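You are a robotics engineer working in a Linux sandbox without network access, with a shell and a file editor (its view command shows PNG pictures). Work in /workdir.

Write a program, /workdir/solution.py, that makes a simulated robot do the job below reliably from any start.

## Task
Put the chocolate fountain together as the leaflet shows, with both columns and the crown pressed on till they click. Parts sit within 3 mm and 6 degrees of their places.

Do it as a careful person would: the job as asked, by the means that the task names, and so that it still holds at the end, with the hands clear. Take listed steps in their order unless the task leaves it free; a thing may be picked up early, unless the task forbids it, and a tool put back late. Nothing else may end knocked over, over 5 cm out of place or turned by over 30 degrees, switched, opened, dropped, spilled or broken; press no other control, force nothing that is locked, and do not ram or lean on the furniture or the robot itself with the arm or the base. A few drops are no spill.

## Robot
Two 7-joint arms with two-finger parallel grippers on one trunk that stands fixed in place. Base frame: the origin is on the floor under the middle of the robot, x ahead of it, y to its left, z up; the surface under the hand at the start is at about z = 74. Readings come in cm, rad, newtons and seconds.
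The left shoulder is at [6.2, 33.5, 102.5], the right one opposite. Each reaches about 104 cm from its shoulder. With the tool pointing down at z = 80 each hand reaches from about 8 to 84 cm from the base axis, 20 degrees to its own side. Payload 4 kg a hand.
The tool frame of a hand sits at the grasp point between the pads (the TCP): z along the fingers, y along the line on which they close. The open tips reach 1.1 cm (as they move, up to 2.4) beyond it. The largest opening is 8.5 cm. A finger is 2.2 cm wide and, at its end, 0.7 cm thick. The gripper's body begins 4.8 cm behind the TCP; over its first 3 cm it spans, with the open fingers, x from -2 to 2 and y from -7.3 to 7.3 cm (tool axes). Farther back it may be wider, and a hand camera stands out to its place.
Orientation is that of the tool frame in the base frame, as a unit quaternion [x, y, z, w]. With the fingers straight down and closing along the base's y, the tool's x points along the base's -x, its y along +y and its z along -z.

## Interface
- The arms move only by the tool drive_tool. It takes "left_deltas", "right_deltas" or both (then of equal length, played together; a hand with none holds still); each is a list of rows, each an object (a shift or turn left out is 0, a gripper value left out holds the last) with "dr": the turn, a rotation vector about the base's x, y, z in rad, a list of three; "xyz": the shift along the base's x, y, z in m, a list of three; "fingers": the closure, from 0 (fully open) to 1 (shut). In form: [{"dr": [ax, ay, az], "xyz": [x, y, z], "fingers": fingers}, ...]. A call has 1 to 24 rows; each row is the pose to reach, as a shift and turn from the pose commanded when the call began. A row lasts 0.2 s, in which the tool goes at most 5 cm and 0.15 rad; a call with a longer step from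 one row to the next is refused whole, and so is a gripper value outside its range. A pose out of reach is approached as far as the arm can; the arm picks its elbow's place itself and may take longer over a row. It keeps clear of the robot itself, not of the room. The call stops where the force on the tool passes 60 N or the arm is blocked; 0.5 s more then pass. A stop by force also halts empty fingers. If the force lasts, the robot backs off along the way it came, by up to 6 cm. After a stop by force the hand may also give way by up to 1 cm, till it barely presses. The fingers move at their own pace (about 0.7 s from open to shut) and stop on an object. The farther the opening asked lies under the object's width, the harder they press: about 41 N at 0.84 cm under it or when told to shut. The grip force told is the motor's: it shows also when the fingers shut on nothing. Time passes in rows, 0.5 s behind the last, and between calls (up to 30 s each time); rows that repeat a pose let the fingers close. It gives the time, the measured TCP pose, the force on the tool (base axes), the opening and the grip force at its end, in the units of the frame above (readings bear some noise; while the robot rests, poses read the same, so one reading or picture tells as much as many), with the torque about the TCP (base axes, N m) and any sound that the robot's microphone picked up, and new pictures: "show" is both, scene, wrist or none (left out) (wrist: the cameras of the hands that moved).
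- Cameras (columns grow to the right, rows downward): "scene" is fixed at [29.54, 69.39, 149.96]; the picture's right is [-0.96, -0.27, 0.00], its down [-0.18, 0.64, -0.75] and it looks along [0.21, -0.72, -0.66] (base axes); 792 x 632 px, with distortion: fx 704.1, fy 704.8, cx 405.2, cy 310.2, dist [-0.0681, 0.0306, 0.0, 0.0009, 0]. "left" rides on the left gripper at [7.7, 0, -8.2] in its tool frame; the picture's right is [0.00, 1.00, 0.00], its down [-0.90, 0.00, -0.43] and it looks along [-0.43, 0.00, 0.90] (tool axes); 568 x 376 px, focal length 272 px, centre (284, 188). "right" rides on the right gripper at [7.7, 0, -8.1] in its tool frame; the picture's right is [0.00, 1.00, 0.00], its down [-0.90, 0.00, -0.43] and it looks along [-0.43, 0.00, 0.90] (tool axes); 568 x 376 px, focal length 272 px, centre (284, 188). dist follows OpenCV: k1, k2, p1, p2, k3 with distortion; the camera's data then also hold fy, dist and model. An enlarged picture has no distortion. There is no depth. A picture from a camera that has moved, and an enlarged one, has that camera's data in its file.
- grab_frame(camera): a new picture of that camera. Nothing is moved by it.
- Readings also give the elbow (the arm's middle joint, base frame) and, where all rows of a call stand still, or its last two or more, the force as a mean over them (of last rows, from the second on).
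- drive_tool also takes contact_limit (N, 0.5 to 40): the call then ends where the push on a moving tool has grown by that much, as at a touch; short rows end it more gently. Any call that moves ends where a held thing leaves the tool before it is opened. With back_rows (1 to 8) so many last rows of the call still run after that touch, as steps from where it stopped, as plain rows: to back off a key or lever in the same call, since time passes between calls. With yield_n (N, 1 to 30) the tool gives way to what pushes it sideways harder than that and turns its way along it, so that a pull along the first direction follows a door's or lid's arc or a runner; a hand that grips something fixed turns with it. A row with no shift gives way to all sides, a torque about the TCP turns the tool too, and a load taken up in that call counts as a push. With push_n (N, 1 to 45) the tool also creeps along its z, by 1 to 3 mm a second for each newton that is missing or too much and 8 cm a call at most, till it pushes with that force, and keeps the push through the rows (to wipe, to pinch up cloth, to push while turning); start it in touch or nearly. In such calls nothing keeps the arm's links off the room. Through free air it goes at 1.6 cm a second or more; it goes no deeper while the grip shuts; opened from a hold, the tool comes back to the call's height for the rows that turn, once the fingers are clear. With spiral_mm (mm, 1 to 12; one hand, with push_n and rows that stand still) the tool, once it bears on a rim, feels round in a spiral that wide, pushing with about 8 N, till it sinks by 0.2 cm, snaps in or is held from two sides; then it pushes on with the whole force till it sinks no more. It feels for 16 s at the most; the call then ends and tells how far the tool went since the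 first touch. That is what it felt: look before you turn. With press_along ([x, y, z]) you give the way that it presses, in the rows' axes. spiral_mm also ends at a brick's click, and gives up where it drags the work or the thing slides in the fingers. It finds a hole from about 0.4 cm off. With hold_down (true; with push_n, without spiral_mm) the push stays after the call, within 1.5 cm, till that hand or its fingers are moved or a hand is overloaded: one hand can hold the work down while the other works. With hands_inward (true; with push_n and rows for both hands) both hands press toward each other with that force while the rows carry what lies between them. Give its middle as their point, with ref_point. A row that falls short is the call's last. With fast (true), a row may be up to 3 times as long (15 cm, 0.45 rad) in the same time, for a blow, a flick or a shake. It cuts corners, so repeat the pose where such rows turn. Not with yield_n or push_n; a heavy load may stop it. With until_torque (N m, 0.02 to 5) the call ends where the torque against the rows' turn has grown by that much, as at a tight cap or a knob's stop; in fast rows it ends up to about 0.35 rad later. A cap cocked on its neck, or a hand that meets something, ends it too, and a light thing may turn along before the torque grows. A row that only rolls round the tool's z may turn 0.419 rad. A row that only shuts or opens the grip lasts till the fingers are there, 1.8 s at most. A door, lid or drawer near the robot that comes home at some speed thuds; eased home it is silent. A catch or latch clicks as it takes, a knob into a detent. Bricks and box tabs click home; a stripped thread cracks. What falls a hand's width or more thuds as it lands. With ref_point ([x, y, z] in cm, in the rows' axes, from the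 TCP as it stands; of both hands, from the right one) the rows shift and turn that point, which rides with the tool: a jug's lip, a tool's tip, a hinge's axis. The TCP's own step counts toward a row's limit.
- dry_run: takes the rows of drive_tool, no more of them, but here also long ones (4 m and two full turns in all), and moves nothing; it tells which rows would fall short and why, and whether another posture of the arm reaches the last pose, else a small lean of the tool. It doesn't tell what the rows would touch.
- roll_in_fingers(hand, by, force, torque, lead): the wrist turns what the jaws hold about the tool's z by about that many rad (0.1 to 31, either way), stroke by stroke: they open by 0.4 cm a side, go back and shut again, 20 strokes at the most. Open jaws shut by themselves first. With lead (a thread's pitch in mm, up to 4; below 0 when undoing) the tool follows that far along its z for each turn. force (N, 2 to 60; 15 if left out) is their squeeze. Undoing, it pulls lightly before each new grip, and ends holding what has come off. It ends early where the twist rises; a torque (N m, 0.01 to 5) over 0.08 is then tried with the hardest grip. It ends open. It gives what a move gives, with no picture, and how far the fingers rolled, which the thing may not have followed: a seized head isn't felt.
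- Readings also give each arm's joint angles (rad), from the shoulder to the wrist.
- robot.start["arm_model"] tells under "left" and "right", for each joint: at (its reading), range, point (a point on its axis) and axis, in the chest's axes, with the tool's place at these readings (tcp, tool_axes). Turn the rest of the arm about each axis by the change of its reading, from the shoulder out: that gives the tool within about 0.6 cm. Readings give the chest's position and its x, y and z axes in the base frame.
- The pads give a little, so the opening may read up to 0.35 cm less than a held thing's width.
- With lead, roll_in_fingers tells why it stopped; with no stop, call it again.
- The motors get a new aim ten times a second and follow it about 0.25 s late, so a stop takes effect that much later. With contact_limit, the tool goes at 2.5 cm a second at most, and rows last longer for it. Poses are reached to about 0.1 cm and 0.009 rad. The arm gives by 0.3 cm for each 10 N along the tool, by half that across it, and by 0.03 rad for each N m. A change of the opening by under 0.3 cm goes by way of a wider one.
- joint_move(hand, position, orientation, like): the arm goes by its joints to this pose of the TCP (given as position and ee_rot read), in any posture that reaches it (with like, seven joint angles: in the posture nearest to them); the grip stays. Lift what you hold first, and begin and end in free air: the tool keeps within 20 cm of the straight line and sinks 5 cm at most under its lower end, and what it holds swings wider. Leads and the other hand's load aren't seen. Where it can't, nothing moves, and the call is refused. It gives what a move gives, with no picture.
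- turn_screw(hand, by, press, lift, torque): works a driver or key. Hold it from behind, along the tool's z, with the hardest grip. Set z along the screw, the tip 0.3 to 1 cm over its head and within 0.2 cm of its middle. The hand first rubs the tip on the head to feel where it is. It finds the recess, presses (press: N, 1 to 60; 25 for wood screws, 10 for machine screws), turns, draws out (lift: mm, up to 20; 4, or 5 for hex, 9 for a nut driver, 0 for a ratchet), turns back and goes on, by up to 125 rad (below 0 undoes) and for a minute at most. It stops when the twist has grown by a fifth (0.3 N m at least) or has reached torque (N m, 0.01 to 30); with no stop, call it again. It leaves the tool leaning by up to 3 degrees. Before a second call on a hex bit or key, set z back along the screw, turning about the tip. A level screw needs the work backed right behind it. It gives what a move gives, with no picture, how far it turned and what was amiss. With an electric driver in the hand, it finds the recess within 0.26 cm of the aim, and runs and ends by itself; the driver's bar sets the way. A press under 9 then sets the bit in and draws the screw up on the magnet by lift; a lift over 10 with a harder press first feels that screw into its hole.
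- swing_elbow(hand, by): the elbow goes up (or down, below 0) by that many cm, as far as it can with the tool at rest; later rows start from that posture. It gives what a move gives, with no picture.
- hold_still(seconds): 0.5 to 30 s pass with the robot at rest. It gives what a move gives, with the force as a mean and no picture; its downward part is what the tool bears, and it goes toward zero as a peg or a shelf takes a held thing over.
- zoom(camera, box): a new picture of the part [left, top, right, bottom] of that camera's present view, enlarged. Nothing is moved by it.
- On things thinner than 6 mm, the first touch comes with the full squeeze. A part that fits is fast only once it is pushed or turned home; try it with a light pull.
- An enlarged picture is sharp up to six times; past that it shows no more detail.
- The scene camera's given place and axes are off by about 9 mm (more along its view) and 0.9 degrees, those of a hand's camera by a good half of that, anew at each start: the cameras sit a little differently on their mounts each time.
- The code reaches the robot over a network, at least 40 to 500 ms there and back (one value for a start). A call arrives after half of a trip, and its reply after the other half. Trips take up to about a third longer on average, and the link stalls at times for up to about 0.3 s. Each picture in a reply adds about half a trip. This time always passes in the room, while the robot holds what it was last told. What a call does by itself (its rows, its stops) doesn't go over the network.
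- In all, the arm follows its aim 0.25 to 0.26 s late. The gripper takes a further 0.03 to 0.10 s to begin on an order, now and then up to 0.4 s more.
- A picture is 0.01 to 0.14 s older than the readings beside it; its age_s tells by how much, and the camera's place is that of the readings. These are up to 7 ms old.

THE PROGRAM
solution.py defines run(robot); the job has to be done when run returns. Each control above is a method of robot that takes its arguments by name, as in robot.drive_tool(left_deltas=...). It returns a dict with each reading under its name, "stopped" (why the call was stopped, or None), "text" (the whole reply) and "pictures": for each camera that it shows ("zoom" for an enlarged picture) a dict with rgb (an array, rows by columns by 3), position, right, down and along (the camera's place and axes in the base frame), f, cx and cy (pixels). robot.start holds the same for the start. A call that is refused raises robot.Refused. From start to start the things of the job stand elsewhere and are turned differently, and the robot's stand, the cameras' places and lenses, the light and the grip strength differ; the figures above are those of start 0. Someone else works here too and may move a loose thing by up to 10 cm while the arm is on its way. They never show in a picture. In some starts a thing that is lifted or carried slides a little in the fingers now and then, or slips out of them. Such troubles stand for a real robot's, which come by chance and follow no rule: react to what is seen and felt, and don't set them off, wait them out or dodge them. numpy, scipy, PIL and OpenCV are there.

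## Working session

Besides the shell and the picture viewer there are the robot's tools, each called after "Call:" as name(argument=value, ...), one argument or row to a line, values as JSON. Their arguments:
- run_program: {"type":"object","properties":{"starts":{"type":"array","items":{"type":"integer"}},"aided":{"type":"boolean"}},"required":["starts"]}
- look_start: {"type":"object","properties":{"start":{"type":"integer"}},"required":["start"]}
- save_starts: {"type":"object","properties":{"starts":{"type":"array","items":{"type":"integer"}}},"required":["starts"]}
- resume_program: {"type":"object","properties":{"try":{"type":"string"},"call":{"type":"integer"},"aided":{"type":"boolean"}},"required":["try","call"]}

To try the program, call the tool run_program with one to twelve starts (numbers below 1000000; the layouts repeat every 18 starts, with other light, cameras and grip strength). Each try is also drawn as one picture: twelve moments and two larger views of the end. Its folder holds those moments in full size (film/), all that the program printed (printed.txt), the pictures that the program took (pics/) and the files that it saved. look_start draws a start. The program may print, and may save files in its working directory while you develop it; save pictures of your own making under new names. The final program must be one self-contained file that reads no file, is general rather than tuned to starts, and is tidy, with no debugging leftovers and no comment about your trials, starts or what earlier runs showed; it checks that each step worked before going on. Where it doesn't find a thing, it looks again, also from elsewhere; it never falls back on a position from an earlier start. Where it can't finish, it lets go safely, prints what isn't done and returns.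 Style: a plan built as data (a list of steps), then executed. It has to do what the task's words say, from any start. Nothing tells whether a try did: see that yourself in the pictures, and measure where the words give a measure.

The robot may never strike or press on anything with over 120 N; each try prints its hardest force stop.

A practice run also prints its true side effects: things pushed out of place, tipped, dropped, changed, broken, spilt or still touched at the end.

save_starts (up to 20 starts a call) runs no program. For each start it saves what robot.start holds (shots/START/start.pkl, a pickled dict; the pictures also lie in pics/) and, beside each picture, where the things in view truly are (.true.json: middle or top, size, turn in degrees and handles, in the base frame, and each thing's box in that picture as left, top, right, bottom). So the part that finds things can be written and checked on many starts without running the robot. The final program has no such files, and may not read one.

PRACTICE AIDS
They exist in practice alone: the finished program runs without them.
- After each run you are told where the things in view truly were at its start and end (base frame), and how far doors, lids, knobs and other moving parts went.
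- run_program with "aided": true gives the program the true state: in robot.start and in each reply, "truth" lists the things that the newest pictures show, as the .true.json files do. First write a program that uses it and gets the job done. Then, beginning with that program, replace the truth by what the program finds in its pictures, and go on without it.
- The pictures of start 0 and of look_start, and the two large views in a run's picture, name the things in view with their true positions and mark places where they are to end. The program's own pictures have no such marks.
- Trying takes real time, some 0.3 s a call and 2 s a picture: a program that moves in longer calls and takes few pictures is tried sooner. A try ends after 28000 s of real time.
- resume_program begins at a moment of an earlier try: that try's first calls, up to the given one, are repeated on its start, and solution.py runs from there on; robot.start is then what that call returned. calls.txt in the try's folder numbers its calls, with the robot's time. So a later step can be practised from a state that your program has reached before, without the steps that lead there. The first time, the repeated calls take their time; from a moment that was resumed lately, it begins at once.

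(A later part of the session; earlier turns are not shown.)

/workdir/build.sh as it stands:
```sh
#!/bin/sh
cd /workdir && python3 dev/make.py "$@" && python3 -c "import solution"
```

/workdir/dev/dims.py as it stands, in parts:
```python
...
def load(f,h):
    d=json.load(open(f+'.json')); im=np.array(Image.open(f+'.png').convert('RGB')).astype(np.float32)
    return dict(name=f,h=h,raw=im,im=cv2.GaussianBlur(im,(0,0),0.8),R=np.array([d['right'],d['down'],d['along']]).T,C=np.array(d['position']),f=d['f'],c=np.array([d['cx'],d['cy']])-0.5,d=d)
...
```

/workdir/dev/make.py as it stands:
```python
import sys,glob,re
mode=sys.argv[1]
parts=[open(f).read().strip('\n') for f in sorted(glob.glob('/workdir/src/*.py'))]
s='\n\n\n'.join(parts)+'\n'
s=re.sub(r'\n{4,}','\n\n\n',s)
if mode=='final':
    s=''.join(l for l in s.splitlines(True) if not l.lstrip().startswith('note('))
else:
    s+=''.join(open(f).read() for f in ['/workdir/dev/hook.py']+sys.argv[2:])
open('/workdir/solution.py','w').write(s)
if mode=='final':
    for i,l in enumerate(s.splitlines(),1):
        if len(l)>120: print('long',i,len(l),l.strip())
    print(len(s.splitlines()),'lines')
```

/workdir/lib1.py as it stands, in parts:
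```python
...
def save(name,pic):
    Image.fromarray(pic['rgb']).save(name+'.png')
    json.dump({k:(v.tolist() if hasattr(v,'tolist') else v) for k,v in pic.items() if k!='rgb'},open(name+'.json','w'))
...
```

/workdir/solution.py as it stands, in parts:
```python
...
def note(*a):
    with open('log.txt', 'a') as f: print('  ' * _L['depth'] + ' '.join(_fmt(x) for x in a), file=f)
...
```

Call:
run_program(
  starts=[65,63021,72,74,76,78],
  aided=true,
)

```text
start 65: the program ran to its end; ended at 1673 s after 775 calls; force stops 0; side effects: none; picture: runs/040_start65/film.png
truly, at the start (base frame, cm): fountain base middle [65.6, 14.4, 79.1], turned 95.0 degrees; fountain basin middle [68.9, 48.3, 76.0], turned 22.0 degrees; fountain auger middle [63.8, 29.3, 82.7], turned -105.0 degrees; large fountain tier middle [61.6, -10.1, 75.6], turned -93.0 degrees; middle fountain tier middle [51.6, -24.6, 76.0], turned -10.0 degrees; small fountain tier middle [48.9, -6.0, 75.2], turned 14.0 degrees; lower fountain column middle [46.7, 14.2, 78.7], turned 148.0 degrees; upper fountain column middle [43.5, 33.1, 77.9], turned -22.0 degrees; fountain crown middle [67.1, -29.1, 75.3], turned -112.0 degrees; peg stand middle [63.8, 29.3, 75.4], turned -105.0 degrees
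truly, at the end (base frame, cm): fountain base middle [65.6, 14.4, 79.1], turned 95.0 degrees; fountain basin middle [65.4, 14.3, 83.0], turned 50.0 degrees; fountain auger middle [65.3, 14.4, 90.2], turned 4.0 degrees; large fountain tier middle [65.4, 14.3, 86.8], turned -83.0 degrees; middle fountain tier middle [65.4, 14.3, 92.0], turned 72.0 degrees; small fountain tier middle [65.3, 14.3, 94.4], turned 5.0 degrees; lower fountain column middle [65.4, 14.3, 86.2], turned -35.0 degrees; upper fountain column middle [65.4, 14.3, 93.3], turned -21.0 degrees; fountain crown middle [65.4, 14.3, 97.3], turned -77.0 degrees; toadstool lock pin middle [59.8, -62.1, 77.0], turned -90.0 degrees; toadstool biscuit middle [58.7, 69.5, 77.9], turned -90.0 degrees; short fir biscuit middle [63.7, 69.5, 78.7], turned -90.0 degrees; wafer roll middle [53.7, 69.5, 76.3], turned -90.0 degrees; pin block middle [59.8, -62.1, 75.7], turned -90.0 degrees; pointed fir biscuit middle [68.7, 69.5, 79.5], turned -90.0 degrees; short biscuit rack middle [61.2, 69.5, 75.0], turned -90.0 degrees
auger: dev drop
lower column: dev drop
A joint has popped open and has to be pressed again.
upper column: dev drop
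A joint has popped open and has to be pressed again.
crown: dev drop
A joint has popped open and has to be pressed again.
The fountain is together.

start 63021: the program ran to its end; ended at 1882 s after 820 calls; force stops 0; side effects: none; picture: runs/040_start63021/film.png
truly, at the start (base frame, cm): fountain base middle [61.4, 4.6, 79.1], turned -75.0 degrees; fountain basin middle [66.8, 28.7, 76.0], turned -175.0 degrees; fountain auger middle [50.8, 21.7, 82.7], turned -89.0 degrees; large fountain tier middle [67.1, -17.1, 75.6], turned -91.0 degrees; middle fountain tier middle [60.4, -32.7, 76.0], turned 178.0 degrees; small fountain tier middle [50.3, -19.2, 75.2], turned 146.0 degrees; lower fountain column middle [47.6, 44.7, 78.7], turned 166.0 degrees; upper fountain column middle [45.8, -1.7, 77.9], turned 5.0 degrees; fountain crown middle [73.3, -30.1, 75.3], turned -38.0 degrees; peg stand middle [50.8, 21.7, 75.4], turned -89.0 degrees
truly, at the end (base frame, cm): fountain base middle [61.4, 4.6, 79.1], turned -75.0 degrees; fountain basin middle [61.6, 4.6, 83.0], turned -137.0 degrees; large fountain tier middle [61.6, 4.6, 86.8], turned -57.0 degrees; middle fountain tier middle [61.6, 4.6, 92.0], turned -113.0 degrees; small fountain tier middle [61.6, 4.6, 94.4], turned -139.0 degrees; lower fountain column middle [61.6, 4.6, 86.2], turned -155.0 degrees; upper fountain column middle [61.6, 4.6, 93.3], turned 92.0 degrees; fountain crown middle [53.3, 8.9, 76.3], turned -162.0 degrees; toadstool biscuit middle [58.7, 64.5, 77.9], turned -90.0 degrees; toadstool lock pin middle [59.8, -67.1, 77.0], turned -90.0 degrees; wafer roll middle [53.7, 64.5, 76.3], turned -90.0 degrees; short fir biscuit middle [63.7, 64.5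, 78.7], turned -90.0 degrees; pointed fir biscuit middle [68.7, 64.5, 79.5], turned -90.0 degrees; pin block middle [59.8, -67.1, 75.7], turned -90.0 degrees; short biscuit rack middle [61.2, 64.5, 75.0], turned -90.0 degrees
auger: dev drop
lower column: dev drop
upper column: dev drop
crown: dev drop
crown: no hand can grip it where it is
crown: no hand can grip it where it is
crown: no hand can grip it where it is
crown: no hand can grip it where it is
crown: no hand can grip it where it is
crown: no hand can grip it where it is
Not done: crown.

start 72: the program ran to its end; ended at 1047 s after 512 calls; force stops 0; side effects: cf lower on the floor; picture: runs/040_start72/film.png
truly, at the start (base frame, cm): fountain base middle [65.1, -10.8, 79.1], turned -45.0 degrees; fountain basin middle [65.7, 11.1, 76.0], turned -88.0 degrees; fountain auger middle [48.7, 4.0, 82.7], turned -102.0 degrees; large fountain tier middle [69.5, -32.5, 75.6], turned 89.0 degrees; middle fountain tier middle [54.3, -36.1, 76.0], turned -100.0 degrees; small fountain tier middle [47.7, -18.4, 75.2], turned -130.0 degrees; lower fountain column middle [46.0, 20.3, 78.7], turned -171.0 degrees; upper fountain column middle [52.4, 31.8, 77.9], turned -158.0 degrees; fountain crown middle [74.5, -45.1, 75.3], turned 79.0 degrees; peg stand middle [48.7, 4.0, 75.4], turned -102.0 degrees
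truly, at the end (base frame, cm): fountain base middle [65.1, -10.8, 79.1], turned -45.0 degrees; fountain basin middle [65.3, -10.7, 83.0], turned -61.0 degrees; large fountain tier middle [69.5, -32.5, 75.6], turned 89.0 degrees; middle fountain tier middle [54.3, -36.1, 76.0], turned -100.0 degrees; small fountain tier middle [47.7, -18.4, 75.2], turned -130.0 degrees; lower fountain column middle [33.6, -3.1, 2.1], turned -38.0 degrees; upper fountain column middle [52.4, 31.8, 77.9], turned -158.0 degrees; fountain crown middle [74.5, -45.1, 75.3], turned 79.0 degrees; toadstool biscuit middle [58.7, 49.5, 77.9], turned -90.0 degrees; wafer roll middle [53.7, 49.5, 76.3], turned -90.0 degrees; short fir biscuit middle [63.7, 49.5, 78.7], turned -90.0 degrees; gingerbread roof panel middle [52.7, 64.8, 75.1], turned -90.0 degrees; pointed fir biscuit middle [68.7, 49.5, 79.5], turned -90.0 degrees; short biscuit rack middle [61.2, 49.5, 75.0], turned -90.0 degrees; toadstool lock pin middle [59.8, -82.1, 77.0], turned -90.0 degrees
basin: it slipped out of the fingers
auger: dev drop
auger: the lower column isn't where it was
auger: it doesn't sit square on the spindle
lower column: the upper column isn't where it was
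lower column: dev drop
lower column: the lower column is nowhere to be seen
Not done: lower column, large tier, upper column, middle tier, small tier, crown.

start 74: the program ran to its end; ended at 663 s after 311 calls; force stops 0; side effects: cf auger on the floor; picture: runs/040_start74/film.png
truly, at the start (base frame, cm): fountain base middle [61.8, 5.0, 79.1], turned 82.0 degrees; fountain basin middle [64.8, 30.4, 76.0], turned -89.0 degrees; fountain auger middle [48.4, 19.4, 82.7], turned -88.0 degrees; large fountain tier middle [68.2, -12.5, 75.6], turned -78.0 degrees; middle fountain tier middle [52.2, -19.1, 76.0], turned -90.0 degrees; small fountain tier middle [47.4, 1.8, 75.2], turned 89.0 degrees; lower fountain column middle [44.4, 38.2, 78.7], turned -133.0 degrees; upper fountain column middle [57.0, 46.0, 77.9], turned 47.0 degrees; fountain crown middle [67.8, -30.9, 75.3], turned 52.0 degrees; peg stand middle [48.4, 19.4, 75.4], turned -88.0 degrees
truly, at the end (base frame, cm): fountain base middle [61.8, 5.0, 79.1], turned 82.0 degrees; fountain basin middle [61.6, 5.1, 83.0], turned -42.0 degrees; fountain auger middle [25.5, 26.8, 1.1], turned -53.0 degrees; large fountain tier middle [68.2, -12.5, 75.6], turned -78.0 degrees; middle fountain tier middle [52.2, -19.1, 76.0], turned -90.0 degrees; small fountain tier middle [47.4, 1.8, 75.2], turned 89.0 degrees; lower fountain column middle [44.4, 38.2, 78.7], turned -133.0 degrees; upper fountain column middle [57.0, 46.0, 77.9], turned 47.0 degrees; fountain crown middle [67.8, -30.9, 75.3], turned 52.0 degrees; toadstool biscuit middle [58.7, 64.5, 77.9], turned -90.0 degrees; toadstool lock pin middle [59.8, -67.1, 77.0], turned -90.0 degrees; wafer roll middle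 [53.7, 64.5, 76.3], turned -90.0 degrees; short fir biscuit middle [63.7, 64.5, 78.7], turned -90.0 degrees; pointed fir biscuit middle [68.7, 64.5, 79.5], turned -90.0 degrees; pin block middle [59.8, -67.1, 75.7], turned -90.0 degrees; short biscuit rack middle [61.2, 64.5, 75.0], turned -90.0 degrees
auger: dev drop
auger: it slipped out of the fingers
auger: the auger is nowhere to be seen
Not done: auger, lower column, large tier, upper column, middle tier, small tier, crown.

start 76: the program ran to its end; ended at 1709 s after 830 calls; force stops 0; side effects: none; picture: runs/040_start76/film.png
truly, at the start (base frame, cm): fountain base middle [63.0, -1.0, 79.1], turned 167.0 degrees; fountain basin middle [62.2, 18.5, 76.0], turned -90.0 degrees; fountain auger middle [41.7, 12.7, 82.7], turned -95.0 degrees; large fountain tier middle [56.8, -20.6, 75.6], turned -175.0 degrees; middle fountain tier middle [51.1, -37.1, 76.0], turned 139.0 degrees; small fountain tier middle [43.7, -7.5, 75.2], turned -102.0 degrees; lower fountain column middle [44.4, 21.5, 78.7], turned 49.0 degrees; upper fountain column middle [47.9, 34.9, 77.9], turned 111.0 degrees; fountain crown middle [67.5, -32.8, 75.3], turned -161.0 degrees; peg stand middle [41.7, 12.7, 75.4], turned -95.0 degrees; toadstool biscuit middle [53.7, 54.5, 77.9], turned -90.0 degrees; fountain leaflet middle [83.6, -3.0, 87.3], turned -90.0 degrees; short fir biscuit middle [58.7, 54.5, 78.7], turned -90.0 degrees
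truly, at the end (base frame, cm): fountain base middle [63.0, -1.0, 79.1], turned 167.0 degrees; fountain basin middle [63.0, -1.3, 83.0], turned -128.0 degrees; fountain auger middle [62.9, -1.2, 90.2], turned 166.0 degrees; large fountain tier middle [63.0, -1.3, 86.8], turned -128.0 degrees; middle fountain tier middle [63.0, -1.2, 92.0], turned 92.0 degrees; small fountain tier middle [63.0, -1.2, 94.4], turned -126.0 degrees; lower fountain column middle [63.0, -1.3, 86.2], turned -54.0 degrees; upper fountain column middle [63.0, -1.3, 93.3], turned 95.0 degrees; fountain crown middle [63.0, -1.3, 97.3], turned 165.0 degrees; toadstool biscuit middle [53.7, 54.5, 77.9], turned -90.0 degrees; short fir biscuit middle [58.7, 54.5, 78.7], turned -90.0 degrees; pointed fir biscuit middle [63.7, 54.5, 79.5], turned -90.0 degrees; wafer roll middle [48.7, 54.5, 76.3], turned -90.0 degrees; short biscuit rack middle [56.2, 54.5, 75.0], turned -90.0 degrees; toadstool lock pin middle [54.8, -77.1, 77.0], turned -90.0 degrees; pin block middle [54.8, -77.1, 75.7], turned -90.0 degrees
auger: dev drop
lower column: dev drop
upper column: dev drop
A joint has popped open and has to be pressed again.
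crown: it isn't between the fingers
crown: the crown isn't where it was
crown: dev drop
A joint has popped open and has to be pressed again.
The fountain is together.

start 78: the program ran to its end; ended at 773 s after 372 calls; force stops 0; side effects: none; picture: runs/040_start78/film.png
truly, at the start (base frame, cm): fountain base middle [62.9, 12.2, 79.1], turned -82.0 degrees; fountain basin middle [66.6, 35.6, 76.0], turned -86.0 degrees; fountain auger middle [48.8, 30.5, 82.7], turned -97.0 degrees; large fountain tier middle [67.8, -6.8, 75.6], turned -108.0 degrees; middle fountain tier middle [61.4, -23.1, 76.0], turned 3.0 degrees; small fountain tier middle [48.9, -4.9, 75.2], turned 3.0 degrees; lower fountain column middle [47.8, 22.1, 78.7], turned 122.0 degrees; upper fountain column middle [46.5, 45.2, 77.9], turned 37.0 degrees; fountain crown middle [74.7, -26.7, 75.3], turned 54.0 degrees; peg stand middle [48.8, 30.5, 75.4], turned -97.0 degrees
truly, at the end (base frame, cm): fountain base middle [62.9, 12.2, 79.1], turned -82.0 degrees; fountain basin middle [63.2, 12.2, 83.0], turned -44.0 degrees; fountain auger middle [63.1, 12.2, 90.2], turned 99.0 degrees; large fountain tier middle [67.8, -6.8, 75.6], turned -108.0 degrees; middle fountain tier middle [61.4, -23.1, 76.0], turned 3.0 degrees; small fountain tier middle [48.9, -4.9, 75.2], turned 3.0 degrees; lower fountain column middle [62.9, 15.7, 83.5], turned 92.0 degrees; upper fountain column middle [46.5, 45.2, 77.9], turned 37.0 degrees; fountain crown middle [74.7, -26.7, 75.3], turned 54.0 degrees; toadstool lock pin middle [59.8, -62.1, 77.0], turned -90.0 degrees; toadstool biscuit middle [58.7, 69.5, 77.9], turned -90.0 degrees; short fir biscuit middle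 [63.7, 69.5, 78.7], turned -90.0 degrees; wafer roll middle [53.7, 69.5, 76.3], turned -90.0 degrees; pin block middle [59.8, -62.1, 75.7], turned -90.0 degrees; pointed fir biscuit middle [68.7, 69.5, 79.5], turned -90.0 degrees; short biscuit rack middle [61.2, 69.5, 75.0], turned -90.0 degrees
auger: dev drop
lower column: dev drop
lower column: the lower column is nowhere to be seen
Not done: lower column, large tier, upper column, middle tier, small tier, crown.
```

```bash
cd /workdir && grep -h "before <" runs/040_*/log.txt | sed -E 's/.*=([0-9.]+)>/\1/' | sort -n | head -3 | tr '\n' ' '; ./build.sh final && cp solution.py final_v3.py && grep -c "note(\|_DROPS\|truth" solution.py
```

```text
0.64 0.67 0.68 1719 lines
0
```

Call:
run_program(
  starts=[1800,1819,1838,1857,1876,1895,1914,1933,1952,1971,1990,2009],
)

```text
start 1800: the program ran to its end; ended at 881 s after 445 calls; force stops 0; side effects: none; picture: runs/041_start1800/film.png
truly, at the start (base frame, cm): fountain base middle [65.1, -10.8, 79.1], turned -45.0 degrees; fountain basin middle [65.7, 11.1, 76.0], turned -88.0 degrees; fountain auger middle [48.7, 4.1, 82.7], turned -102.0 degrees; large fountain tier middle [69.5, -32.5, 75.6], turned 89.0 degrees; middle fountain tier middle [54.4, -36.0, 76.0], turned -100.0 degrees; small fountain tier middle [47.7, -18.4, 75.2], turned -130.0 degrees; lower fountain column middle [45.9, 20.4, 78.7], turned -171.0 degrees; upper fountain column middle [52.4, 31.8, 77.9], turned -158.0 degrees; fountain crown middle [74.5, -45.0, 75.3], turned 79.0 degrees; peg stand middle [48.7, 4.1, 75.4], turned -102.0 degrees
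truly, at the end (base frame, cm): fountain base middle [65.1, -10.8, 79.1], turned -45.0 degrees; fountain basin middle [65.2, -10.7, 83.0], turned -53.0 degrees; fountain auger middle [65.2, -10.6, 90.2], turned -135.0 degrees; large fountain tier middle [65.3, -10.7, 86.8], turned 57.0 degrees; middle fountain tier middle [65.2, -10.7, 92.0], turned -151.0 degrees; small fountain tier middle [65.3, -10.6, 94.4], turned -67.0 degrees; lower fountain column middle [65.2, -10.7, 86.2], turned 120.0 degrees; upper fountain column middle [65.2, -10.7, 93.3], turned 123.0 degrees; fountain crown middle [65.2, -10.7, 97.3], turned 80.0 degrees; toadstool biscuit middle [58.7, 49.5, 77.9], turned -90.0 degrees; wafer roll middle [53.7, 49.5, 76.3], turned -90.0 degrees; short fir biscuit middle [63.7, 49.5, 78.7], turned -90.0 degrees; short biscuit rack middle [61.2, 49.5, 75.0], turned -90.0 degrees; toadstool lock pin middle [59.8, -82.1, 77.0], turned -90.0 degrees
large tier: the hand met something on its way
large tier: the large tier isn't where it was
A joint has popped open and has to be pressed again.
The fountain is together.

start 1819: the program ran to its end; ended at 1069 s after 497 calls; force stops 0; side effects: none; picture: runs/041_start1819/film.png
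truly, at the start (base frame, cm): fountain base middle [66.9, -2.2, 79.1], turned 163.0 degrees; fountain basin middle [66.8, 20.0, 76.0], turned -98.0 degrees; fountain auger middle [49.1, 8.8, 82.7], turned -76.0 degrees; large fountain tier middle [68.7, -25.3, 75.6], turned -110.0 degrees; middle fountain tier middle [50.2, -29.6, 76.0], turned 154.0 degrees; small fountain tier middle [48.5, -16.1, 75.2], turned 60.0 degrees; lower fountain column middle [47.1, 20.9, 78.7], turned 3.0 degrees; upper fountain column middle [57.7, 33.8, 77.9], turned 1.0 degrees; fountain crown middle [69.5, -40.9, 75.3], turned 97.0 degrees; peg stand middle [49.1, 8.8, 75.4], turned -76.0 degrees
truly, at the end (base frame, cm): fountain basin middle [66.8, -2.5, 83.0], turned -122.0 degrees; fountain auger middle [66.8, -2.5, 90.2], turned -107.0 degrees; large fountain tier middle [66.8, -2.5, 86.8], turned -79.0 degrees; middle fountain tier middle [66.9, -2.5, 92.0], turned -122.0 degrees; small fountain tier middle [66.8, -2.5, 94.4], turned 126.0 degrees; lower fountain column middle [66.8, -2.5, 86.2], turned -56.0 degrees; upper fountain column middle [66.8, -2.5, 93.3], turned 21.0 degrees; fountain crown middle [66.8, -2.5, 97.3], turned 151.0 degrees; toadstool lock pin middle [59.8, -77.1, 77.0], turned -90.0 degrees; pin block middle [59.8, -77.1, 75.7], turned -90.0 degrees
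A joint has popped open and has to be pressed again.
A joint has popped open and has to be pressed again.
The fountain is together.

start 1838: the program ran to its end; ended at 1163 s after 623 calls; force stops 0; side effects: none; picture: runs/041_start1838/film.png
truly, at the start (base frame, cm): fountain base middle [61.8, 5.0, 79.1], turned 82.0 degrees; fountain basin middle [64.8, 30.4, 76.0], turned -89.0 degrees; fountain auger middle [48.4, 19.4, 82.7], turned -88.0 degrees; large fountain tier middle [68.2, -12.5, 75.6], turned -78.0 degrees; middle fountain tier middle [52.2, -19.1, 76.0], turned -90.0 degrees; small fountain tier middle [47.4, 1.8, 75.2], turned 89.0 degrees; lower fountain column middle [44.4, 38.2, 78.7], turned -133.0 degrees; upper fountain column middle [57.0, 46.0, 77.9], turned 47.0 degrees; fountain crown middle [67.8, -30.9, 75.3], turned 52.0 degrees; peg stand middle [48.4, 19.4, 75.4], turned -88.0 degrees
truly, at the end (base frame, cm): fountain base middle [61.8, 5.0, 79.1], turned 82.0 degrees; fountain basin middle [61.6, 5.0, 83.0], turned -40.0 degrees; fountain auger middle [61.5, 5.0, 90.2], turned -99.0 degrees; large fountain tier middle [61.7, 5.1, 86.8], turned -107.0 degrees; middle fountain tier middle [61.6, 5.1, 92.0], turned -19.0 degrees; small fountain tier middle [61.6, 5.1, 94.4], turned 126.0 degrees; lower fountain column middle [61.6, 5.0, 86.2], turned -84.0 degrees; upper fountain column middle [61.6, 5.0, 93.3], turned 56.0 degrees; fountain crown middle [61.6, 5.0, 97.3], turned 105.0 degrees; toadstool biscuit middle [58.7, 64.5, 77.9], turned -90.0 degrees; toadstool lock pin middle [59.8, -67.1, 77.0], turned -90.0 degrees; short fir biscuit middle [63.7, 64.5, 78.7], turned -90.0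 degrees; wafer roll middle [53.7, 64.5, 76.3], turned -90.0 degrees; pointed fir biscuit middle [68.7, 64.5, 79.5], turned -90.0 degrees; pin block middle [59.8, -67.1, 75.7], turned -90.0 degrees; short biscuit rack middle [61.2, 64.5, 75.0], turned -90.0 degrees
A joint has popped open and has to be pressed again.
A joint has popped open and has to be pressed again.
A joint has popped open and has to be pressed again.
The fountain is together.

start 1857: the program ran to its end; ended at 782 s after 435 calls; force stops 0; side effects: none; picture: runs/041_start1857/film.png
truly, at the start (base frame, cm): fountain base middle [61.4, 4.6, 79.1], turned -75.0 degrees; fountain basin middle [66.8, 28.7, 76.0], turned -175.0 degrees; fountain auger middle [50.8, 21.7, 82.7], turned -89.0 degrees; large fountain tier middle [67.1, -17.1, 75.6], turned -91.0 degrees; middle fountain tier middle [60.4, -32.6, 76.0], turned 179.0 degrees; small fountain tier middle [50.3, -19.2, 75.2], turned 146.0 degrees; lower fountain column middle [47.6, 44.7, 78.7], turned 166.0 degrees; upper fountain column middle [45.8, -1.7, 77.9], turned 5.0 degrees; fountain crown middle [73.3, -30.1, 75.3], turned -38.0 degrees; peg stand middle [50.8, 21.7, 75.4], turned -89.0 degrees
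truly, at the end (base frame, cm): fountain base middle [61.4, 4.6, 79.1], turned -75.0 degrees; fountain basin middle [61.7, 4.6, 83.0], turned -137.0 degrees; fountain auger middle [61.6, 4.6, 90.2], turned -77.0 degrees; large fountain tier middle [61.7, 4.6, 86.8], turned -59.0 degrees; middle fountain tier middle [61.7, 4.6, 92.0], turned -110.0 degrees; small fountain tier middle [61.7, 4.6, 94.4], turned -142.0 degrees; lower fountain column middle [61.7, 4.6, 86.2], turned -162.0 degrees; upper fountain column middle [61.7, 4.6, 93.3], turned -13.0 degrees; fountain crown middle [61.7, 4.6, 97.3], turned 14.0 degrees; toadstool biscuit middle [58.7, 64.5, 77.9], turned -90.0 degrees; toadstool lock pin middle [59.8, -67.1, 77.0], turned -90.0 degrees; wafer roll middle [53.7, 64.5, 76.3], turned -90.0 degrees; short fir biscuit middle [63.7, 64.5, 78.7], turned -90.0 degrees; pointed fir biscuit middle [68.7, 64.5, 79.5], turned -90.0 degrees; pin block middle [59.8, -67.1, 75.7], turned -90.0 degrees; short biscuit rack middle [61.2, 64.5, 75.0], turned -90.0 degrees
A joint has popped open and has to be pressed again.
The fountain is together.

start 1876: the program ran to its end; ended at 1236 s after 560 calls; force stops 0; side effects: none; picture: runs/041_start1876/film.png
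truly, at the start (base frame, cm): fountain base middle [63.0, -1.0, 79.1], turned 167.0 degrees; fountain basin middle [62.2, 18.5, 76.0], turned -90.0 degrees; fountain auger middle [41.7, 12.7, 82.7], turned -95.0 degrees; large fountain tier middle [56.8, -20.6, 75.6], turned -175.0 degrees; middle fountain tier middle [51.1, -37.2, 76.0], turned 139.0 degrees; small fountain tier middle [43.7, -7.5, 75.2], turned -102.0 degrees; lower fountain column middle [44.4, 21.5, 78.7], turned 49.0 degrees; upper fountain column middle [48.0, 34.9, 77.9], turned 111.0 degrees; fountain crown middle [67.5, -32.8, 75.3], turned -161.0 degrees; peg stand middle [41.7, 12.7, 75.4], turned -95.0 degrees; fountain leaflet middle [83.6, -3.0, 87.3], turned -90.0 degrees
truly, at the end (base frame, cm): fountain base middle [63.0, -1.0, 79.1], turned 167.0 degrees; fountain basin middle [63.0, -1.2, 83.0], turned -127.0 degrees; fountain auger middle [63.1, -1.2, 90.2], turned -103.0 degrees; large fountain tier middle [63.0, -1.2, 86.8], turned -126.0 degrees; middle fountain tier middle [63.0, -1.2, 92.0], turned -140.0 degrees; small fountain tier middle [63.0, -1.3, 94.4], turned -129.0 degrees; lower fountain column middle [63.0, -1.2, 86.2], turned -3.0 degrees; upper fountain column middle [63.0, -1.2, 93.3], turned 144.0 degrees; fountain crown middle [63.0, -1.2, 97.3], turned -160.0 degrees; short fir biscuit middle [58.7, 54.5, 78.7], turned -90.0 degrees; pointed fir biscuit middle [63.7, 54.5, 79.5], turned -90.0 degrees; short biscuit rack middle [56.2, 54.5, 75.0], turned -90.0 degrees; toadstool lock pin middle [54.8, -77.1, 77.0], turned -90.0 degrees; pin block middle [54.8, -77.1, 75.7], turned -90.0 degrees
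A joint has popped open and has to be pressed again.
middle tier: it slipped out of the fingers
crown: it slipped out of the fingers
The fountain is together.

start 1895: the program ran to its end; ended at 1258 s after 638 calls; force stops 0; side effects: none; picture: runs/041_start1895/film.png
truly, at the start (base frame, cm): fountain base middle [65.7, -1.2, 79.1], turned 107.0 degrees; fountain basin middle [81.5, 28.1, 76.0], turned -93.0 degrees; fountain auger middle [65.1, 26.5, 82.7], turned -80.0 degrees; large fountain tier middle [84.9, -14.4, 75.6], turned -95.0 degrees; middle fountain tier middle [67.3, -19.1, 76.0], turned -87.0 degrees; small fountain tier middle [84.5, 3.8, 75.2], turned -129.0 degrees; lower fountain column middle [59.5, 35.3, 78.7], turned 94.0 degrees; upper fountain column middle [74.5, 47.5, 77.9], turned 55.0 degrees; fountain crown middle [70.6, -34.0, 75.3], turned 62.0 degrees; peg stand middle [65.1, 26.5, 75.4], turned -80.0 degrees
truly, at the end (base frame, cm): fountain base middle [65.7, -1.2, 79.1], turned 107.0 degrees; fountain basin middle [65.5, -1.3, 83.0], turned -69.0 degrees; fountain auger middle [65.5, -1.3, 90.2], turned -76.0 degrees; large fountain tier middle [65.6, -1.3, 86.8], turned -95.0 degrees; middle fountain tier middle [65.6, -1.3, 92.0], turned -115.0 degrees; small fountain tier middle [65.5, -1.3, 94.4], turned -85.0 degrees; lower fountain column middle [65.5, -1.3, 86.2], turned 112.0 degrees; upper fountain column middle [65.5, -1.3, 93.3], turned 52.0 degrees; fountain crown middle [65.5, -1.3, 97.3], turned 52.0 degrees; wafer roll middle [68.7, 64.5, 76.3], turned -90.0 degrees
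A joint has popped open and has to be pressed again.
A joint has popped open and has to be pressed again.
A joint has popped open and has to be pressed again.
A joint has popped open and has to be pressed again.
The fountain is together.

start 1914: the program ran to its end; ended at 992 s after 496 calls; force stops 0; side effects: none; picture: runs/041_start1914/film.png
truly, at the start (base frame, cm): fountain base middle [62.9, 12.2, 79.1], turned -82.0 degrees; fountain basin middle [66.6, 35.5, 76.0], turned -86.0 degrees; fountain auger middle [48.8, 30.5, 82.7], turned -97.0 degrees; large fountain tier middle [67.8, -6.9, 75.6], turned -108.0 degrees; middle fountain tier middle [61.4, -23.1, 76.0], turned 3.0 degrees; small fountain tier middle [48.9, -5.0, 75.2], turned 3.0 degrees; lower fountain column middle [47.8, 22.0, 78.7], turned 122.0 degrees; upper fountain column middle [46.5, 45.2, 77.9], turned 37.0 degrees; fountain crown middle [74.7, -26.7, 75.3], turned 54.0 degrees; peg stand middle [48.8, 30.5, 75.4], turned -97.0 degrees
truly, at the end (base frame, cm): fountain base middle [62.9, 12.2, 79.1], turned -82.0 degrees; fountain basin middle [63.2, 12.2, 83.0], turned -43.0 degrees; fountain auger middle [63.2, 12.2, 90.2], turned -84.0 degrees; large fountain tier middle [63.2, 12.2, 86.8], turned -104.0 degrees; middle fountain tier middle [63.2, 12.2, 92.0], turned 69.0 degrees; small fountain tier middle [63.1, 12.2, 94.4], turned -5.0 degrees; lower fountain column middle [63.2, 12.2, 86.2], turned 85.0 degrees; upper fountain column middle [63.2, 12.2, 93.3], turned 72.0 degrees; fountain crown middle [63.2, 12.2, 97.3], turned 106.0 degrees; toadstool lock pin middle [59.8, -62.1, 77.0], turned -90.0 degrees; wafer roll middle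 [53.7, 69.5, 76.3], turned -90.0 degrees; pin block middle [59.8, -62.1, 75.7], turned -90.0 degrees; short biscuit rack middle [61.2, 69.5, 75.0], turned -90.0 degrees
auger: it doesn't sit square on the spindle
A joint has popped open and has to be pressed again.
The fountain is together.

start 1933: the program ran to its end; ended at 957 s after 536 calls; force stops 0; side effects: none; picture: runs/041_start1933/film.png
truly, at the start (base frame, cm): fountain base middle [47.7, -2.0, 79.1], turned -87.0 degrees; fountain basin middle [52.1, 22.3, 76.0], turned -93.0 degrees; fountain auger middle [31.3, 13.1, 82.7], turned -91.0 degrees; large fountain tier middle [51.9, -22.7, 75.6], turned 87.0 degrees; middle fountain tier middle [35.0, -29.6, 76.0], turned -135.0 degrees; small fountain tier middle [27.6, 2.2, 75.2], turned -138.0 degrees; lower fountain column middle [38.4, 42.4, 78.7], turned 45.0 degrees; upper fountain column middle [34.8, 25.8, 77.9], turned 5.0 degrees; fountain crown middle [66.2, -32.8, 75.3], turned -14.0 degrees; peg stand middle [31.3, 13.1, 75.4], turned -91.0 degrees; fountain leaflet middle [73.1, 2.5, 87.3], turned -90.0 degrees
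truly, at the end (base frame, cm): fountain base middle [47.7, -2.0, 79.1], turned -87.0 degrees; fountain basin middle [47.9, -2.0, 83.0], turned -152.0 degrees; fountain auger middle [47.9, -2.0, 90.2], turned -175.0 degrees; large fountain tier middle [47.9, -2.0, 86.8], turned 23.0 degrees; middle fountain tier middle [47.9, -2.0, 92.0], turned -23.0 degrees; small fountain tier middle [47.8, -2.0, 94.4], turned -80.0 degrees; lower fountain column middle [47.9, -2.0, 86.2], turned -58.0 degrees; upper fountain column middle [47.9, -2.0, 93.3], turned -97.0 degrees; fountain crown middle [47.9, -2.0, 97.3], turned 43.0 degrees; pointed fir biscuit middle [53.7, 54.5, 79.5], turned -90.0 degrees; short fir biscuit middle [48.7, 54.5, 78.7], turned -90.0 degrees; toadstool biscuit middle [43.7, 54.5, 77.9], turned -90.0 degrees; short biscuit rack middle [46.2, 54.5, 75.0], turned -90.0 degrees; wafer roll middle [38.7, 54.5, 76.3], turned -90.0 degrees; toadstool lock pin middle [44.8, -77.1, 77.0], turned -90.0 degrees; gingerbread roof panel middle [53.7, 69.8, 75.1], turned -90.0 degrees
A joint has popped open and has to be pressed again.
A joint has popped open and has to be pressed again.
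The fountain is together.

start 1952: the program ran to its end; ended at 1084 s after 552 calls; force stops 0; side effects: none; picture: runs/041_start1952/film.png
truly, at the start (base frame, cm): fountain base middle [58.2, -7.2, 79.1], turned -176.0 degrees; fountain basin middle [60.7, 18.4, 76.0], turned 86.0 degrees; fountain auger middle [42.6, 5.9, 82.7], turned -95.0 degrees; large fountain tier middle [59.9, -31.6, 75.6], turned 136.0 degrees; middle fountain tier middle [42.0, -31.9, 76.0], turned -136.0 degrees; small fountain tier middle [41.1, -7.0, 75.2], turned -24.0 degrees; lower fountain column middle [41.7, 16.0, 78.7], turned 28.0 degrees; upper fountain column middle [46.1, 28.2, 77.9], turned 78.0 degrees; fountain crown middle [54.4, -45.9, 75.3], turned 27.0 degrees; peg stand middle [42.6, 5.9, 75.4], turned -95.0 degrees; toadstool lock pin middle [54.8, -82.1, 77.0], turned -90.0 degrees; pin block middle [54.8, -82.1, 75.7], turned -90.0 degrees; fountain leaflet middle [82.3, -16.3, 87.3], turned -87.0 degrees
truly, at the end (base frame, cm): fountain base middle [58.2, -7.2, 79.1], turned -176.0 degrees; fountain basin middle [58.3, -7.4, 83.0], turned 43.0 degrees; fountain auger middle [58.3, -7.4, 90.2], turned -85.0 degrees; large fountain tier middle [58.4, -7.4, 86.8], turned -178.0 degrees; middle fountain tier middle [58.3, -7.5, 92.0], turned -52.0 degrees; small fountain tier middle [58.3, -7.4, 94.4], turned -51.0 degrees; lower fountain column middle [58.3, -7.4, 86.2], turned 8.0 degrees; upper fountain column middle [58.3, -7.4, 93.3], turned -71.0 degrees; fountain crown middle [58.3, -7.4, 97.3], turned 1.0 degrees; toadstool biscuit middle [53.7, 49.5, 77.9], turned -90.0 degrees; short fir biscuit middle [58.7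, 49.5, 78.7], turned -90.0 degrees; pointed fir biscuit middle [63.7, 49.5, 79.5], turned -90.0 degrees; wafer roll middle [48.7, 49.5, 76.3], turned -90.0 degrees; gingerbread roof panel middle [47.7, 64.8, 75.1], turned -90.0 degrees; short biscuit rack middle [56.2, 49.5, 75.0], turned -90.0 degrees; toadstool lock pin middle [54.8, -82.1, 77.0], turned -90.0 degrees
upper column: it slipped out of the fingers
A joint has popped open and has to be pressed again.
The fountain is together.

start 1971: the program ran to its end; ended at 1118 s after 592 calls; force stops 0; side effects: none; picture: runs/041_start1971/film.png
truly, at the start (base frame, cm): fountain base middle [54.8, 3.9, 79.1], turned 77.0 degrees; fountain basin middle [57.7, 29.4, 76.0], turned -168.0 degrees; fountain auger middle [36.8, 5.0, 82.7], turned -88.0 degrees; large fountain tier middle [56.2, -24.4, 75.6], turned -85.0 degrees; middle fountain tier middle [43.9, -40.5, 76.0], turned -7.0 degrees; small fountain tier middle [39.4, -25.6, 75.2], turned 16.0 degrees; lower fountain column middle [37.8, -8.6, 78.7], turned 41.0 degrees; fountain crown middle [68.4, -38.5, 75.3], turned 60.0 degrees; peg stand middle [36.8, 5.0, 75.4], turned -88.0 degrees; fountain leaflet middle [77.9, -6.0, 87.3], turned -88.0 degrees
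truly, at the end (base frame, cm): fountain base middle [54.8, 3.9, 79.1], turned 77.0 degrees; fountain basin middle [54.6, 3.9, 83.0], turned 137.0 degrees; fountain auger middle [54.5, 3.9, 90.2], turned -105.0 degrees; large fountain tier middle [54.6, 3.9, 86.8], turned -23.0 degrees; middle fountain tier middle [54.6, 3.9, 92.0], turned -55.0 degrees; small fountain tier middle [54.5, 3.9, 94.4], turned 116.0 degrees; lower fountain column middle [54.6, 3.9, 86.2], turned 49.0 degrees; upper fountain column middle [54.6, 3.9, 93.3], turned -132.0 degrees; fountain crown middle [54.6, 3.9, 97.3], turned 57.0 degrees; pointed fir biscuit middle [58.7, 54.5, 79.5], turned -90.0 degrees; toadstool biscuit middle [48.7, 54.5, 77.9], turned -90.0 degrees; wafer roll middle [43.7, 54.5, 76.3], turned -90.0 degrees; short biscuit rack middle [51.2, 54.5, 75.0], turned -90.0 degrees; toadstool lock pin middle [49.8, -77.1, 77.0], turned -90.0 degrees; pin block middle [49.8, -77.1, 75.7], turned -90.0 degrees
A joint has popped open and has to be pressed again.
A joint has popped open and has to be pressed again.
A joint has popped open and has to be pressed again.
The fountain is together.

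start 1990: the program ran to its end; ended at 1428 s after 797 calls; force stops 0; side effects: none; picture: runs/041_start1990/film.png
truly, at the start (base frame, cm): fountain base middle [58.2, -1.7, 79.1], turned -177.0 degrees; fountain basin middle [60.7, 18.0, 76.0], turned -98.0 degrees; fountain auger middle [44.6, 3.6, 82.7], turned -95.0 degrees; large fountain tier middle [63.7, -21.5, 75.6], turned -93.0 degrees; middle fountain tier middle [45.0, -37.1, 76.0], turned -104.0 degrees; small fountain tier middle [45.9, -21.6, 75.2], turned -56.0 degrees; lower fountain column middle [41.4, 27.9, 78.7], turned 47.0 degrees; upper fountain column middle [53.3, 34.9, 77.9], turned 146.0 degrees; fountain crown middle [60.2, -40.0, 75.3], turned 78.0 degrees; peg stand middle [44.6, 3.6, 75.4], turned -95.0 degrees; fountain leaflet middle [82.2, -2.2, 87.3], turned -90.0 degrees
truly, at the end (base frame, cm): fountain base middle [58.2, -1.7, 79.1], turned -177.0 degrees; fountain basin middle [58.3, -1.9, 83.0], turned -120.0 degrees; fountain auger middle [58.3, -2.0, 90.2], turned -88.0 degrees; large fountain tier middle [58.3, -1.9, 86.8], turned -132.0 degrees; middle fountain tier middle [58.2, -2.0, 92.0], turned -158.0 degrees; small fountain tier middle [58.3, -2.0, 94.4], turned 34.0 degrees; lower fountain column middle [58.3, -1.9, 86.2], turned -28.0 degrees; upper fountain column middle [58.3, -1.9, 93.3], turned 170.0 degrees; fountain crown middle [58.3, -1.9, 97.3], turned 61.0 degrees; toadstool biscuit middle [53.7, 54.5, 77.9], turned -90.0 degrees; wafer roll middle [48.7, 54.5, 76.3], turned -90.0 degrees; short biscuit rack middle [56.2, 54.5, 75.0], turned -90.0 degrees; toadstool lock pin middle [54.8, -77.1, 77.0], turned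 -90.0 degrees; gingerbread roof panel middle [47.7, 69.8, 75.1], turned -90.0 degrees; pin block middle [54.8, -77.1, 75.7], turned -90.0 degrees
basin: it slipped out of the fingers
auger: it doesn't sit square on the spindle
A joint has popped open and has to be pressed again.
A joint has popped open and has to be pressed again.
small tier: it isn't between the fingers
small tier: the small tier isn't where it was
A joint has popped open and has to be pressed again.
A joint has popped open and has to be pressed again.
The fountain is together.

start 2009: the program ran to its end; ended at 1305 s after 565 calls; force stops 0; side effects: cf upper on the floor; picture: runs/041_start2009/film.png
truly, at the start (base frame, cm): fountain base middle [65.6, 14.4, 79.1], turned 95.0 degrees; fountain basin middle [68.9, 48.3, 76.0], turned 22.0 degrees; fountain auger middle [63.8, 29.2, 82.7], turned -105.0 degrees; large fountain tier middle [61.6, -10.1, 75.6], turned -93.0 degrees; middle fountain tier middle [51.6, -24.6, 76.0], turned -10.0 degrees; small fountain tier middle [48.9, -6.1, 75.2], turned 14.0 degrees; lower fountain column middle [46.7, 14.1, 78.7], turned 147.0 degrees; upper fountain column middle [43.6, 33.0, 77.9], turned -22.0 degrees; fountain crown middle [67.0, -29.2, 75.3], turned -112.0 degrees; peg stand middle [63.8, 29.2, 75.4], turned -105.0 degrees
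truly, at the end (base frame, cm): fountain base middle [65.6, 14.4, 79.1], turned 95.0 degrees; fountain basin middle [65.4, 14.4, 83.0], turned 50.0 degrees; fountain auger middle [65.3, 14.4, 90.2], turned -88.0 degrees; large fountain tier middle [65.4, 14.4, 86.8], turned -75.0 degrees; middle fountain tier middle [51.6, -24.6, 76.0], turned -10.0 degrees; small fountain tier middle [48.9, -6.1, 75.2], turned 14.0 degrees; lower fountain column middle [65.4, 14.4, 86.2], turned 118.0 degrees; fountain crown middle [67.0, -29.2, 75.3], turned -112.0 degrees; toadstool lock pin middle [59.8, -62.1, 77.0], turned -90.0 degrees; toadstool biscuit middle [58.7, 69.5, 77.9], turned -90.0 degrees; wafer roll middle [53.7, 69.5, 76.3], turned -90.0 degrees; short fir biscuit middle [63.7, 69.5, 78.7], turned -90.0 degrees; pin block middle [59.8, -62.1, 75.7], turned -90.0 degrees; pointed fir biscuit middle [68.7, 69.5, 79.5], turned -90.0 degrees; short biscuit rack middle [61.2, 69.5, 75.0], turned -90.0 degrees
auger: it doesn't sit square on the spindle
upper column: it slipped out of the fingers
upper column: the upper column is nowhere to be seen
upper column: the upper column is nowhere to be seen
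upper column: the upper column is nowhere to be seen
upper column: the upper column is nowhere to be seen
upper column: the upper column is nowhere to be seen
upper column: the upper column is nowhere to be seen
Not done: upper column, middle tier, small tier, crown.
```

```bash
cd /workdir && python3 - <<'E'
import glob,json,numpy as np
from PIL import Image,ImageDraw
def pics(d):
    out=[]
    for f in sorted(glob.glob(d+'/pics/*.json')):
        if 'zoom' in f or 'scene' in f or 'true' in f: continue
        j=json.load(open(f)); out.append((f[:-5]+'.png',np.array(j['position'])))
    return out
rows=[]
for d,xy,hand in (('runs/041_start2009',(43.6,33.0),None),('runs/041_start1800',(69.5,-32.5),None)):
    P=pics(d); k=[i for i,(f,p) in enumerate(P) if i>25 and np.hypot(*(p[:2]-xy))<7.5 and p[2]<101]
    i=k[-1] if '2009' in d else k[0]
    if '2009' in d: i=min(k,key=lambda i:P[i][1][2])
    row=[]
    for f,p in P[i:i+4]:
        im=Image.open(f).convert('RGB').resize((426,282)); ImageDraw.Draw(im).text((4,4),f.split('/')[1][9:]+' '+f.split('/')[-1]+str(p.round()),fill=(255,255,0)); row.append(np.array(im))
    rows.append(np.hstack(row))
Image.fromarray(np.vstack(rows)).save('v/fail2009.png')
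E
```

```text
(no output)
```

View /workdir/v/fail2009.png

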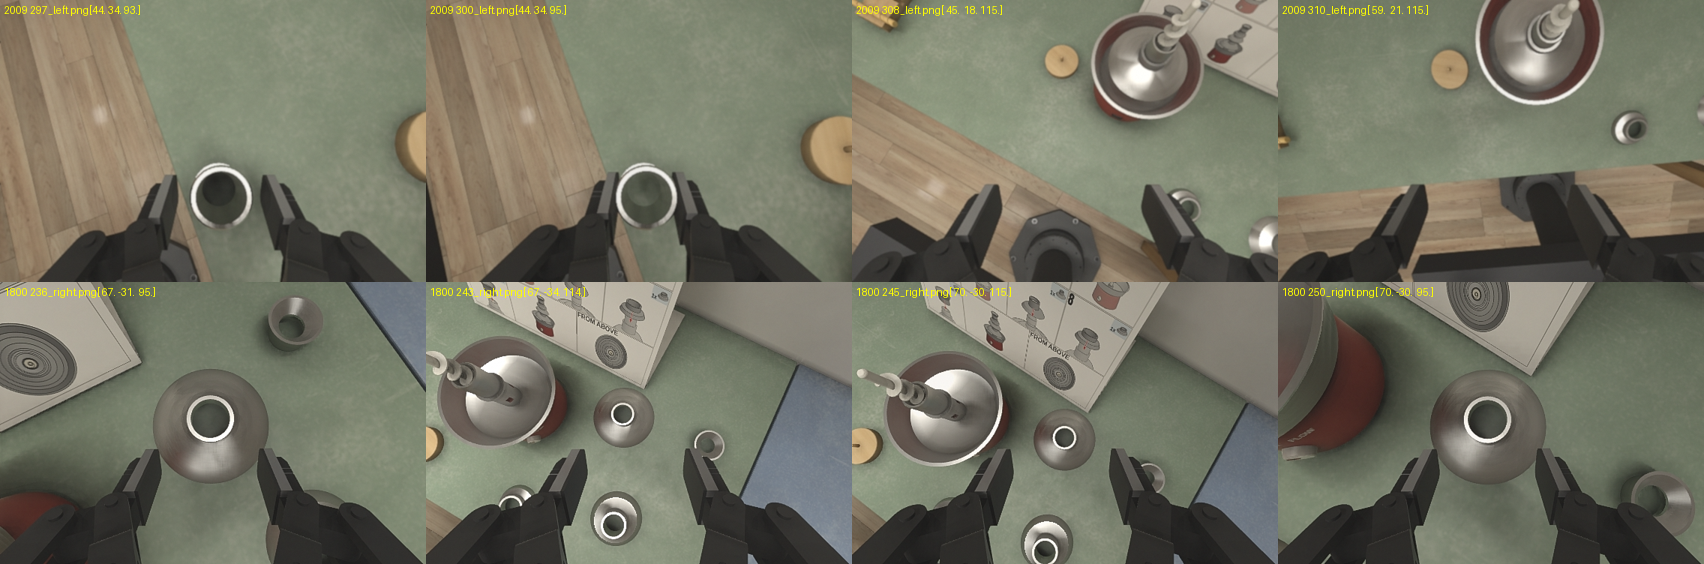

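```bash
cd /workdir && cmp solution.py final_v3.py && echo same && python3 -m py_compile solution.py && wc -l solution.py && grep -nE "open\(|imread|imwrite|np\.load|pickle|truth|\.save\(" solution.py; grep -nE "^(import|from) " solution.py; grep -n "^def run" solution.py; tail -90 solution.py
```

```text
same
1719 solution.py
8:from collections import Counter
9:from contextlib import suppress
10:from dataclasses import dataclass
11:from functools import lru_cache
12:from itertools import product
14:import cv2
15:import numpy as np
16:from scipy.optimize import least_squares
17:from scipy.spatial.distance import cdist
18:from scipy.spatial.transform import Rotation
1713:def run(robot):
        spots = spots[np.argsort(norm(spots - self.pose()[:3, 3]))]
        poses = [self.origin] if table.gap_under(self.shape, self.origin) < 0.5 or table.on_post(self.origin) else []
        poses += [pose_of(spot, yaw_of(self.pose()) * UP) for spot in spots]
        pose = next((pose for pose in poses
                     if np.isfinite(table.cost(self.hand, pose @ grip, self.hold.opening, things))), self.origin)
        self.bring(nudged(pose, 2 * UP))
        arms.settle(self.hand, nudged(pose @ grip, 2 * UP))
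        arms.shift(self.hand, -2.2 * UP, pace=0.25, contact_limit=4)


# ---------------------------------------------------------------- the job

PATIENCE = 6


def push_home(table, step, firmness):
    """Pushes on a part till something is heard; tells whether it bore the whole force in silence."""
    arms, push = table.arms, step.push
    cost, tool, hand = cheapest((*table.best_spin(hand, table.home(step.part), push.tool, push.opening, ["base"]), hand)
                                for hand in HANDS)
    if np.isinf(cost):
        raise Trouble(f"no hand can push on the {step.part}")
    direction = ring(np.sin(push.slant), -np.cos(push.slant), yaw_of(tool))
    far, near = nudged(tool, -6 * direction), nudged(tool, -0.7 * direction)
    table.park(OTHER[hand])
    table.travel(hand, raised(far, table.safe_height()))
    arms.set_opening(hand, 1.6 * push.opening)
    try:
        arms.reach(hand, far)
        arms.reach(hand, near)
        arms.settle(hand, near)
        arms.set_opening(hand, push.opening)
        return arms.press(hand, direction, 1.4 + 0.3 * firmness, firmness * push.force)
    finally:
        arms.shift(hand, -direction, pace=0.5)
        arms.set_opening(hand, 1.6 * push.opening)
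        arms.shift(hand, -6 * direction, pace=1.5)


def click_joints(table):
    """Pushes on the newest joint, then on all from the top down, till each has clicked and none has popped since.

    Two clicks at once sound as one, so joints that all bear the firmest push in silence are home too.
    """
    arms = table.arms
    steps = list({step.push.joint: step for step in PLAN if step.push and step.part in table.joined}.values())[::-1]
    if arms.clicks >= len(steps):
        return
    for chosen, firmness in [(steps[:1], 1)] + [(steps, firmness) for firmness in (1, 1, 1.5, 2)]:
        firm = all([push_home(table, step, firmness) for step in chosen])
        if arms.clicks >= len(steps) or (firm and firmness == 2):
            arms.clicks = len(steps)
            break
    table.audit([table.look_at(table.home(steps[0].part)[:3, 3], 30, 0.4, -0.4)])
    if arms.clicks < len(steps):
        raise Trouble("a joint doesn't click")


def execute(table, plan):
    """Works through the plan, taking a step again after trouble unless the same trouble keeps coming back."""
    troubles, done = Counter(), set()
    while pending := [step for step in plan if step.part not in done]:
        step = pending[0]
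        try:
            if not table.places:
                table.survey()
            elif table.lost:
                table.search()
            elif step.part not in table.joined:
                Fitting(table, step).run()
            else:
                click_joints(table)
                done.add(step.part)
        except Trouble as trouble:
            report = f"{step.part}: {trouble}"
            print(report)
            troubles[report] += 1
            if troubles[report] == PATIENCE:
                return [step.part for step in pending]
        done &= table.joined.keys()
    return []


def run(robot):
    table = Table(Arms(robot))
    left_over = execute(table, PLAN)
    for hand in sorted(HANDS, key=lambda hand: table.arms.tool(hand)[2, 3]):
        with suppress(Trouble):
            table.park(hand)
    print(f"Not done: {', '.join(left_over)}." if left_over else "The fountain is together.")
```

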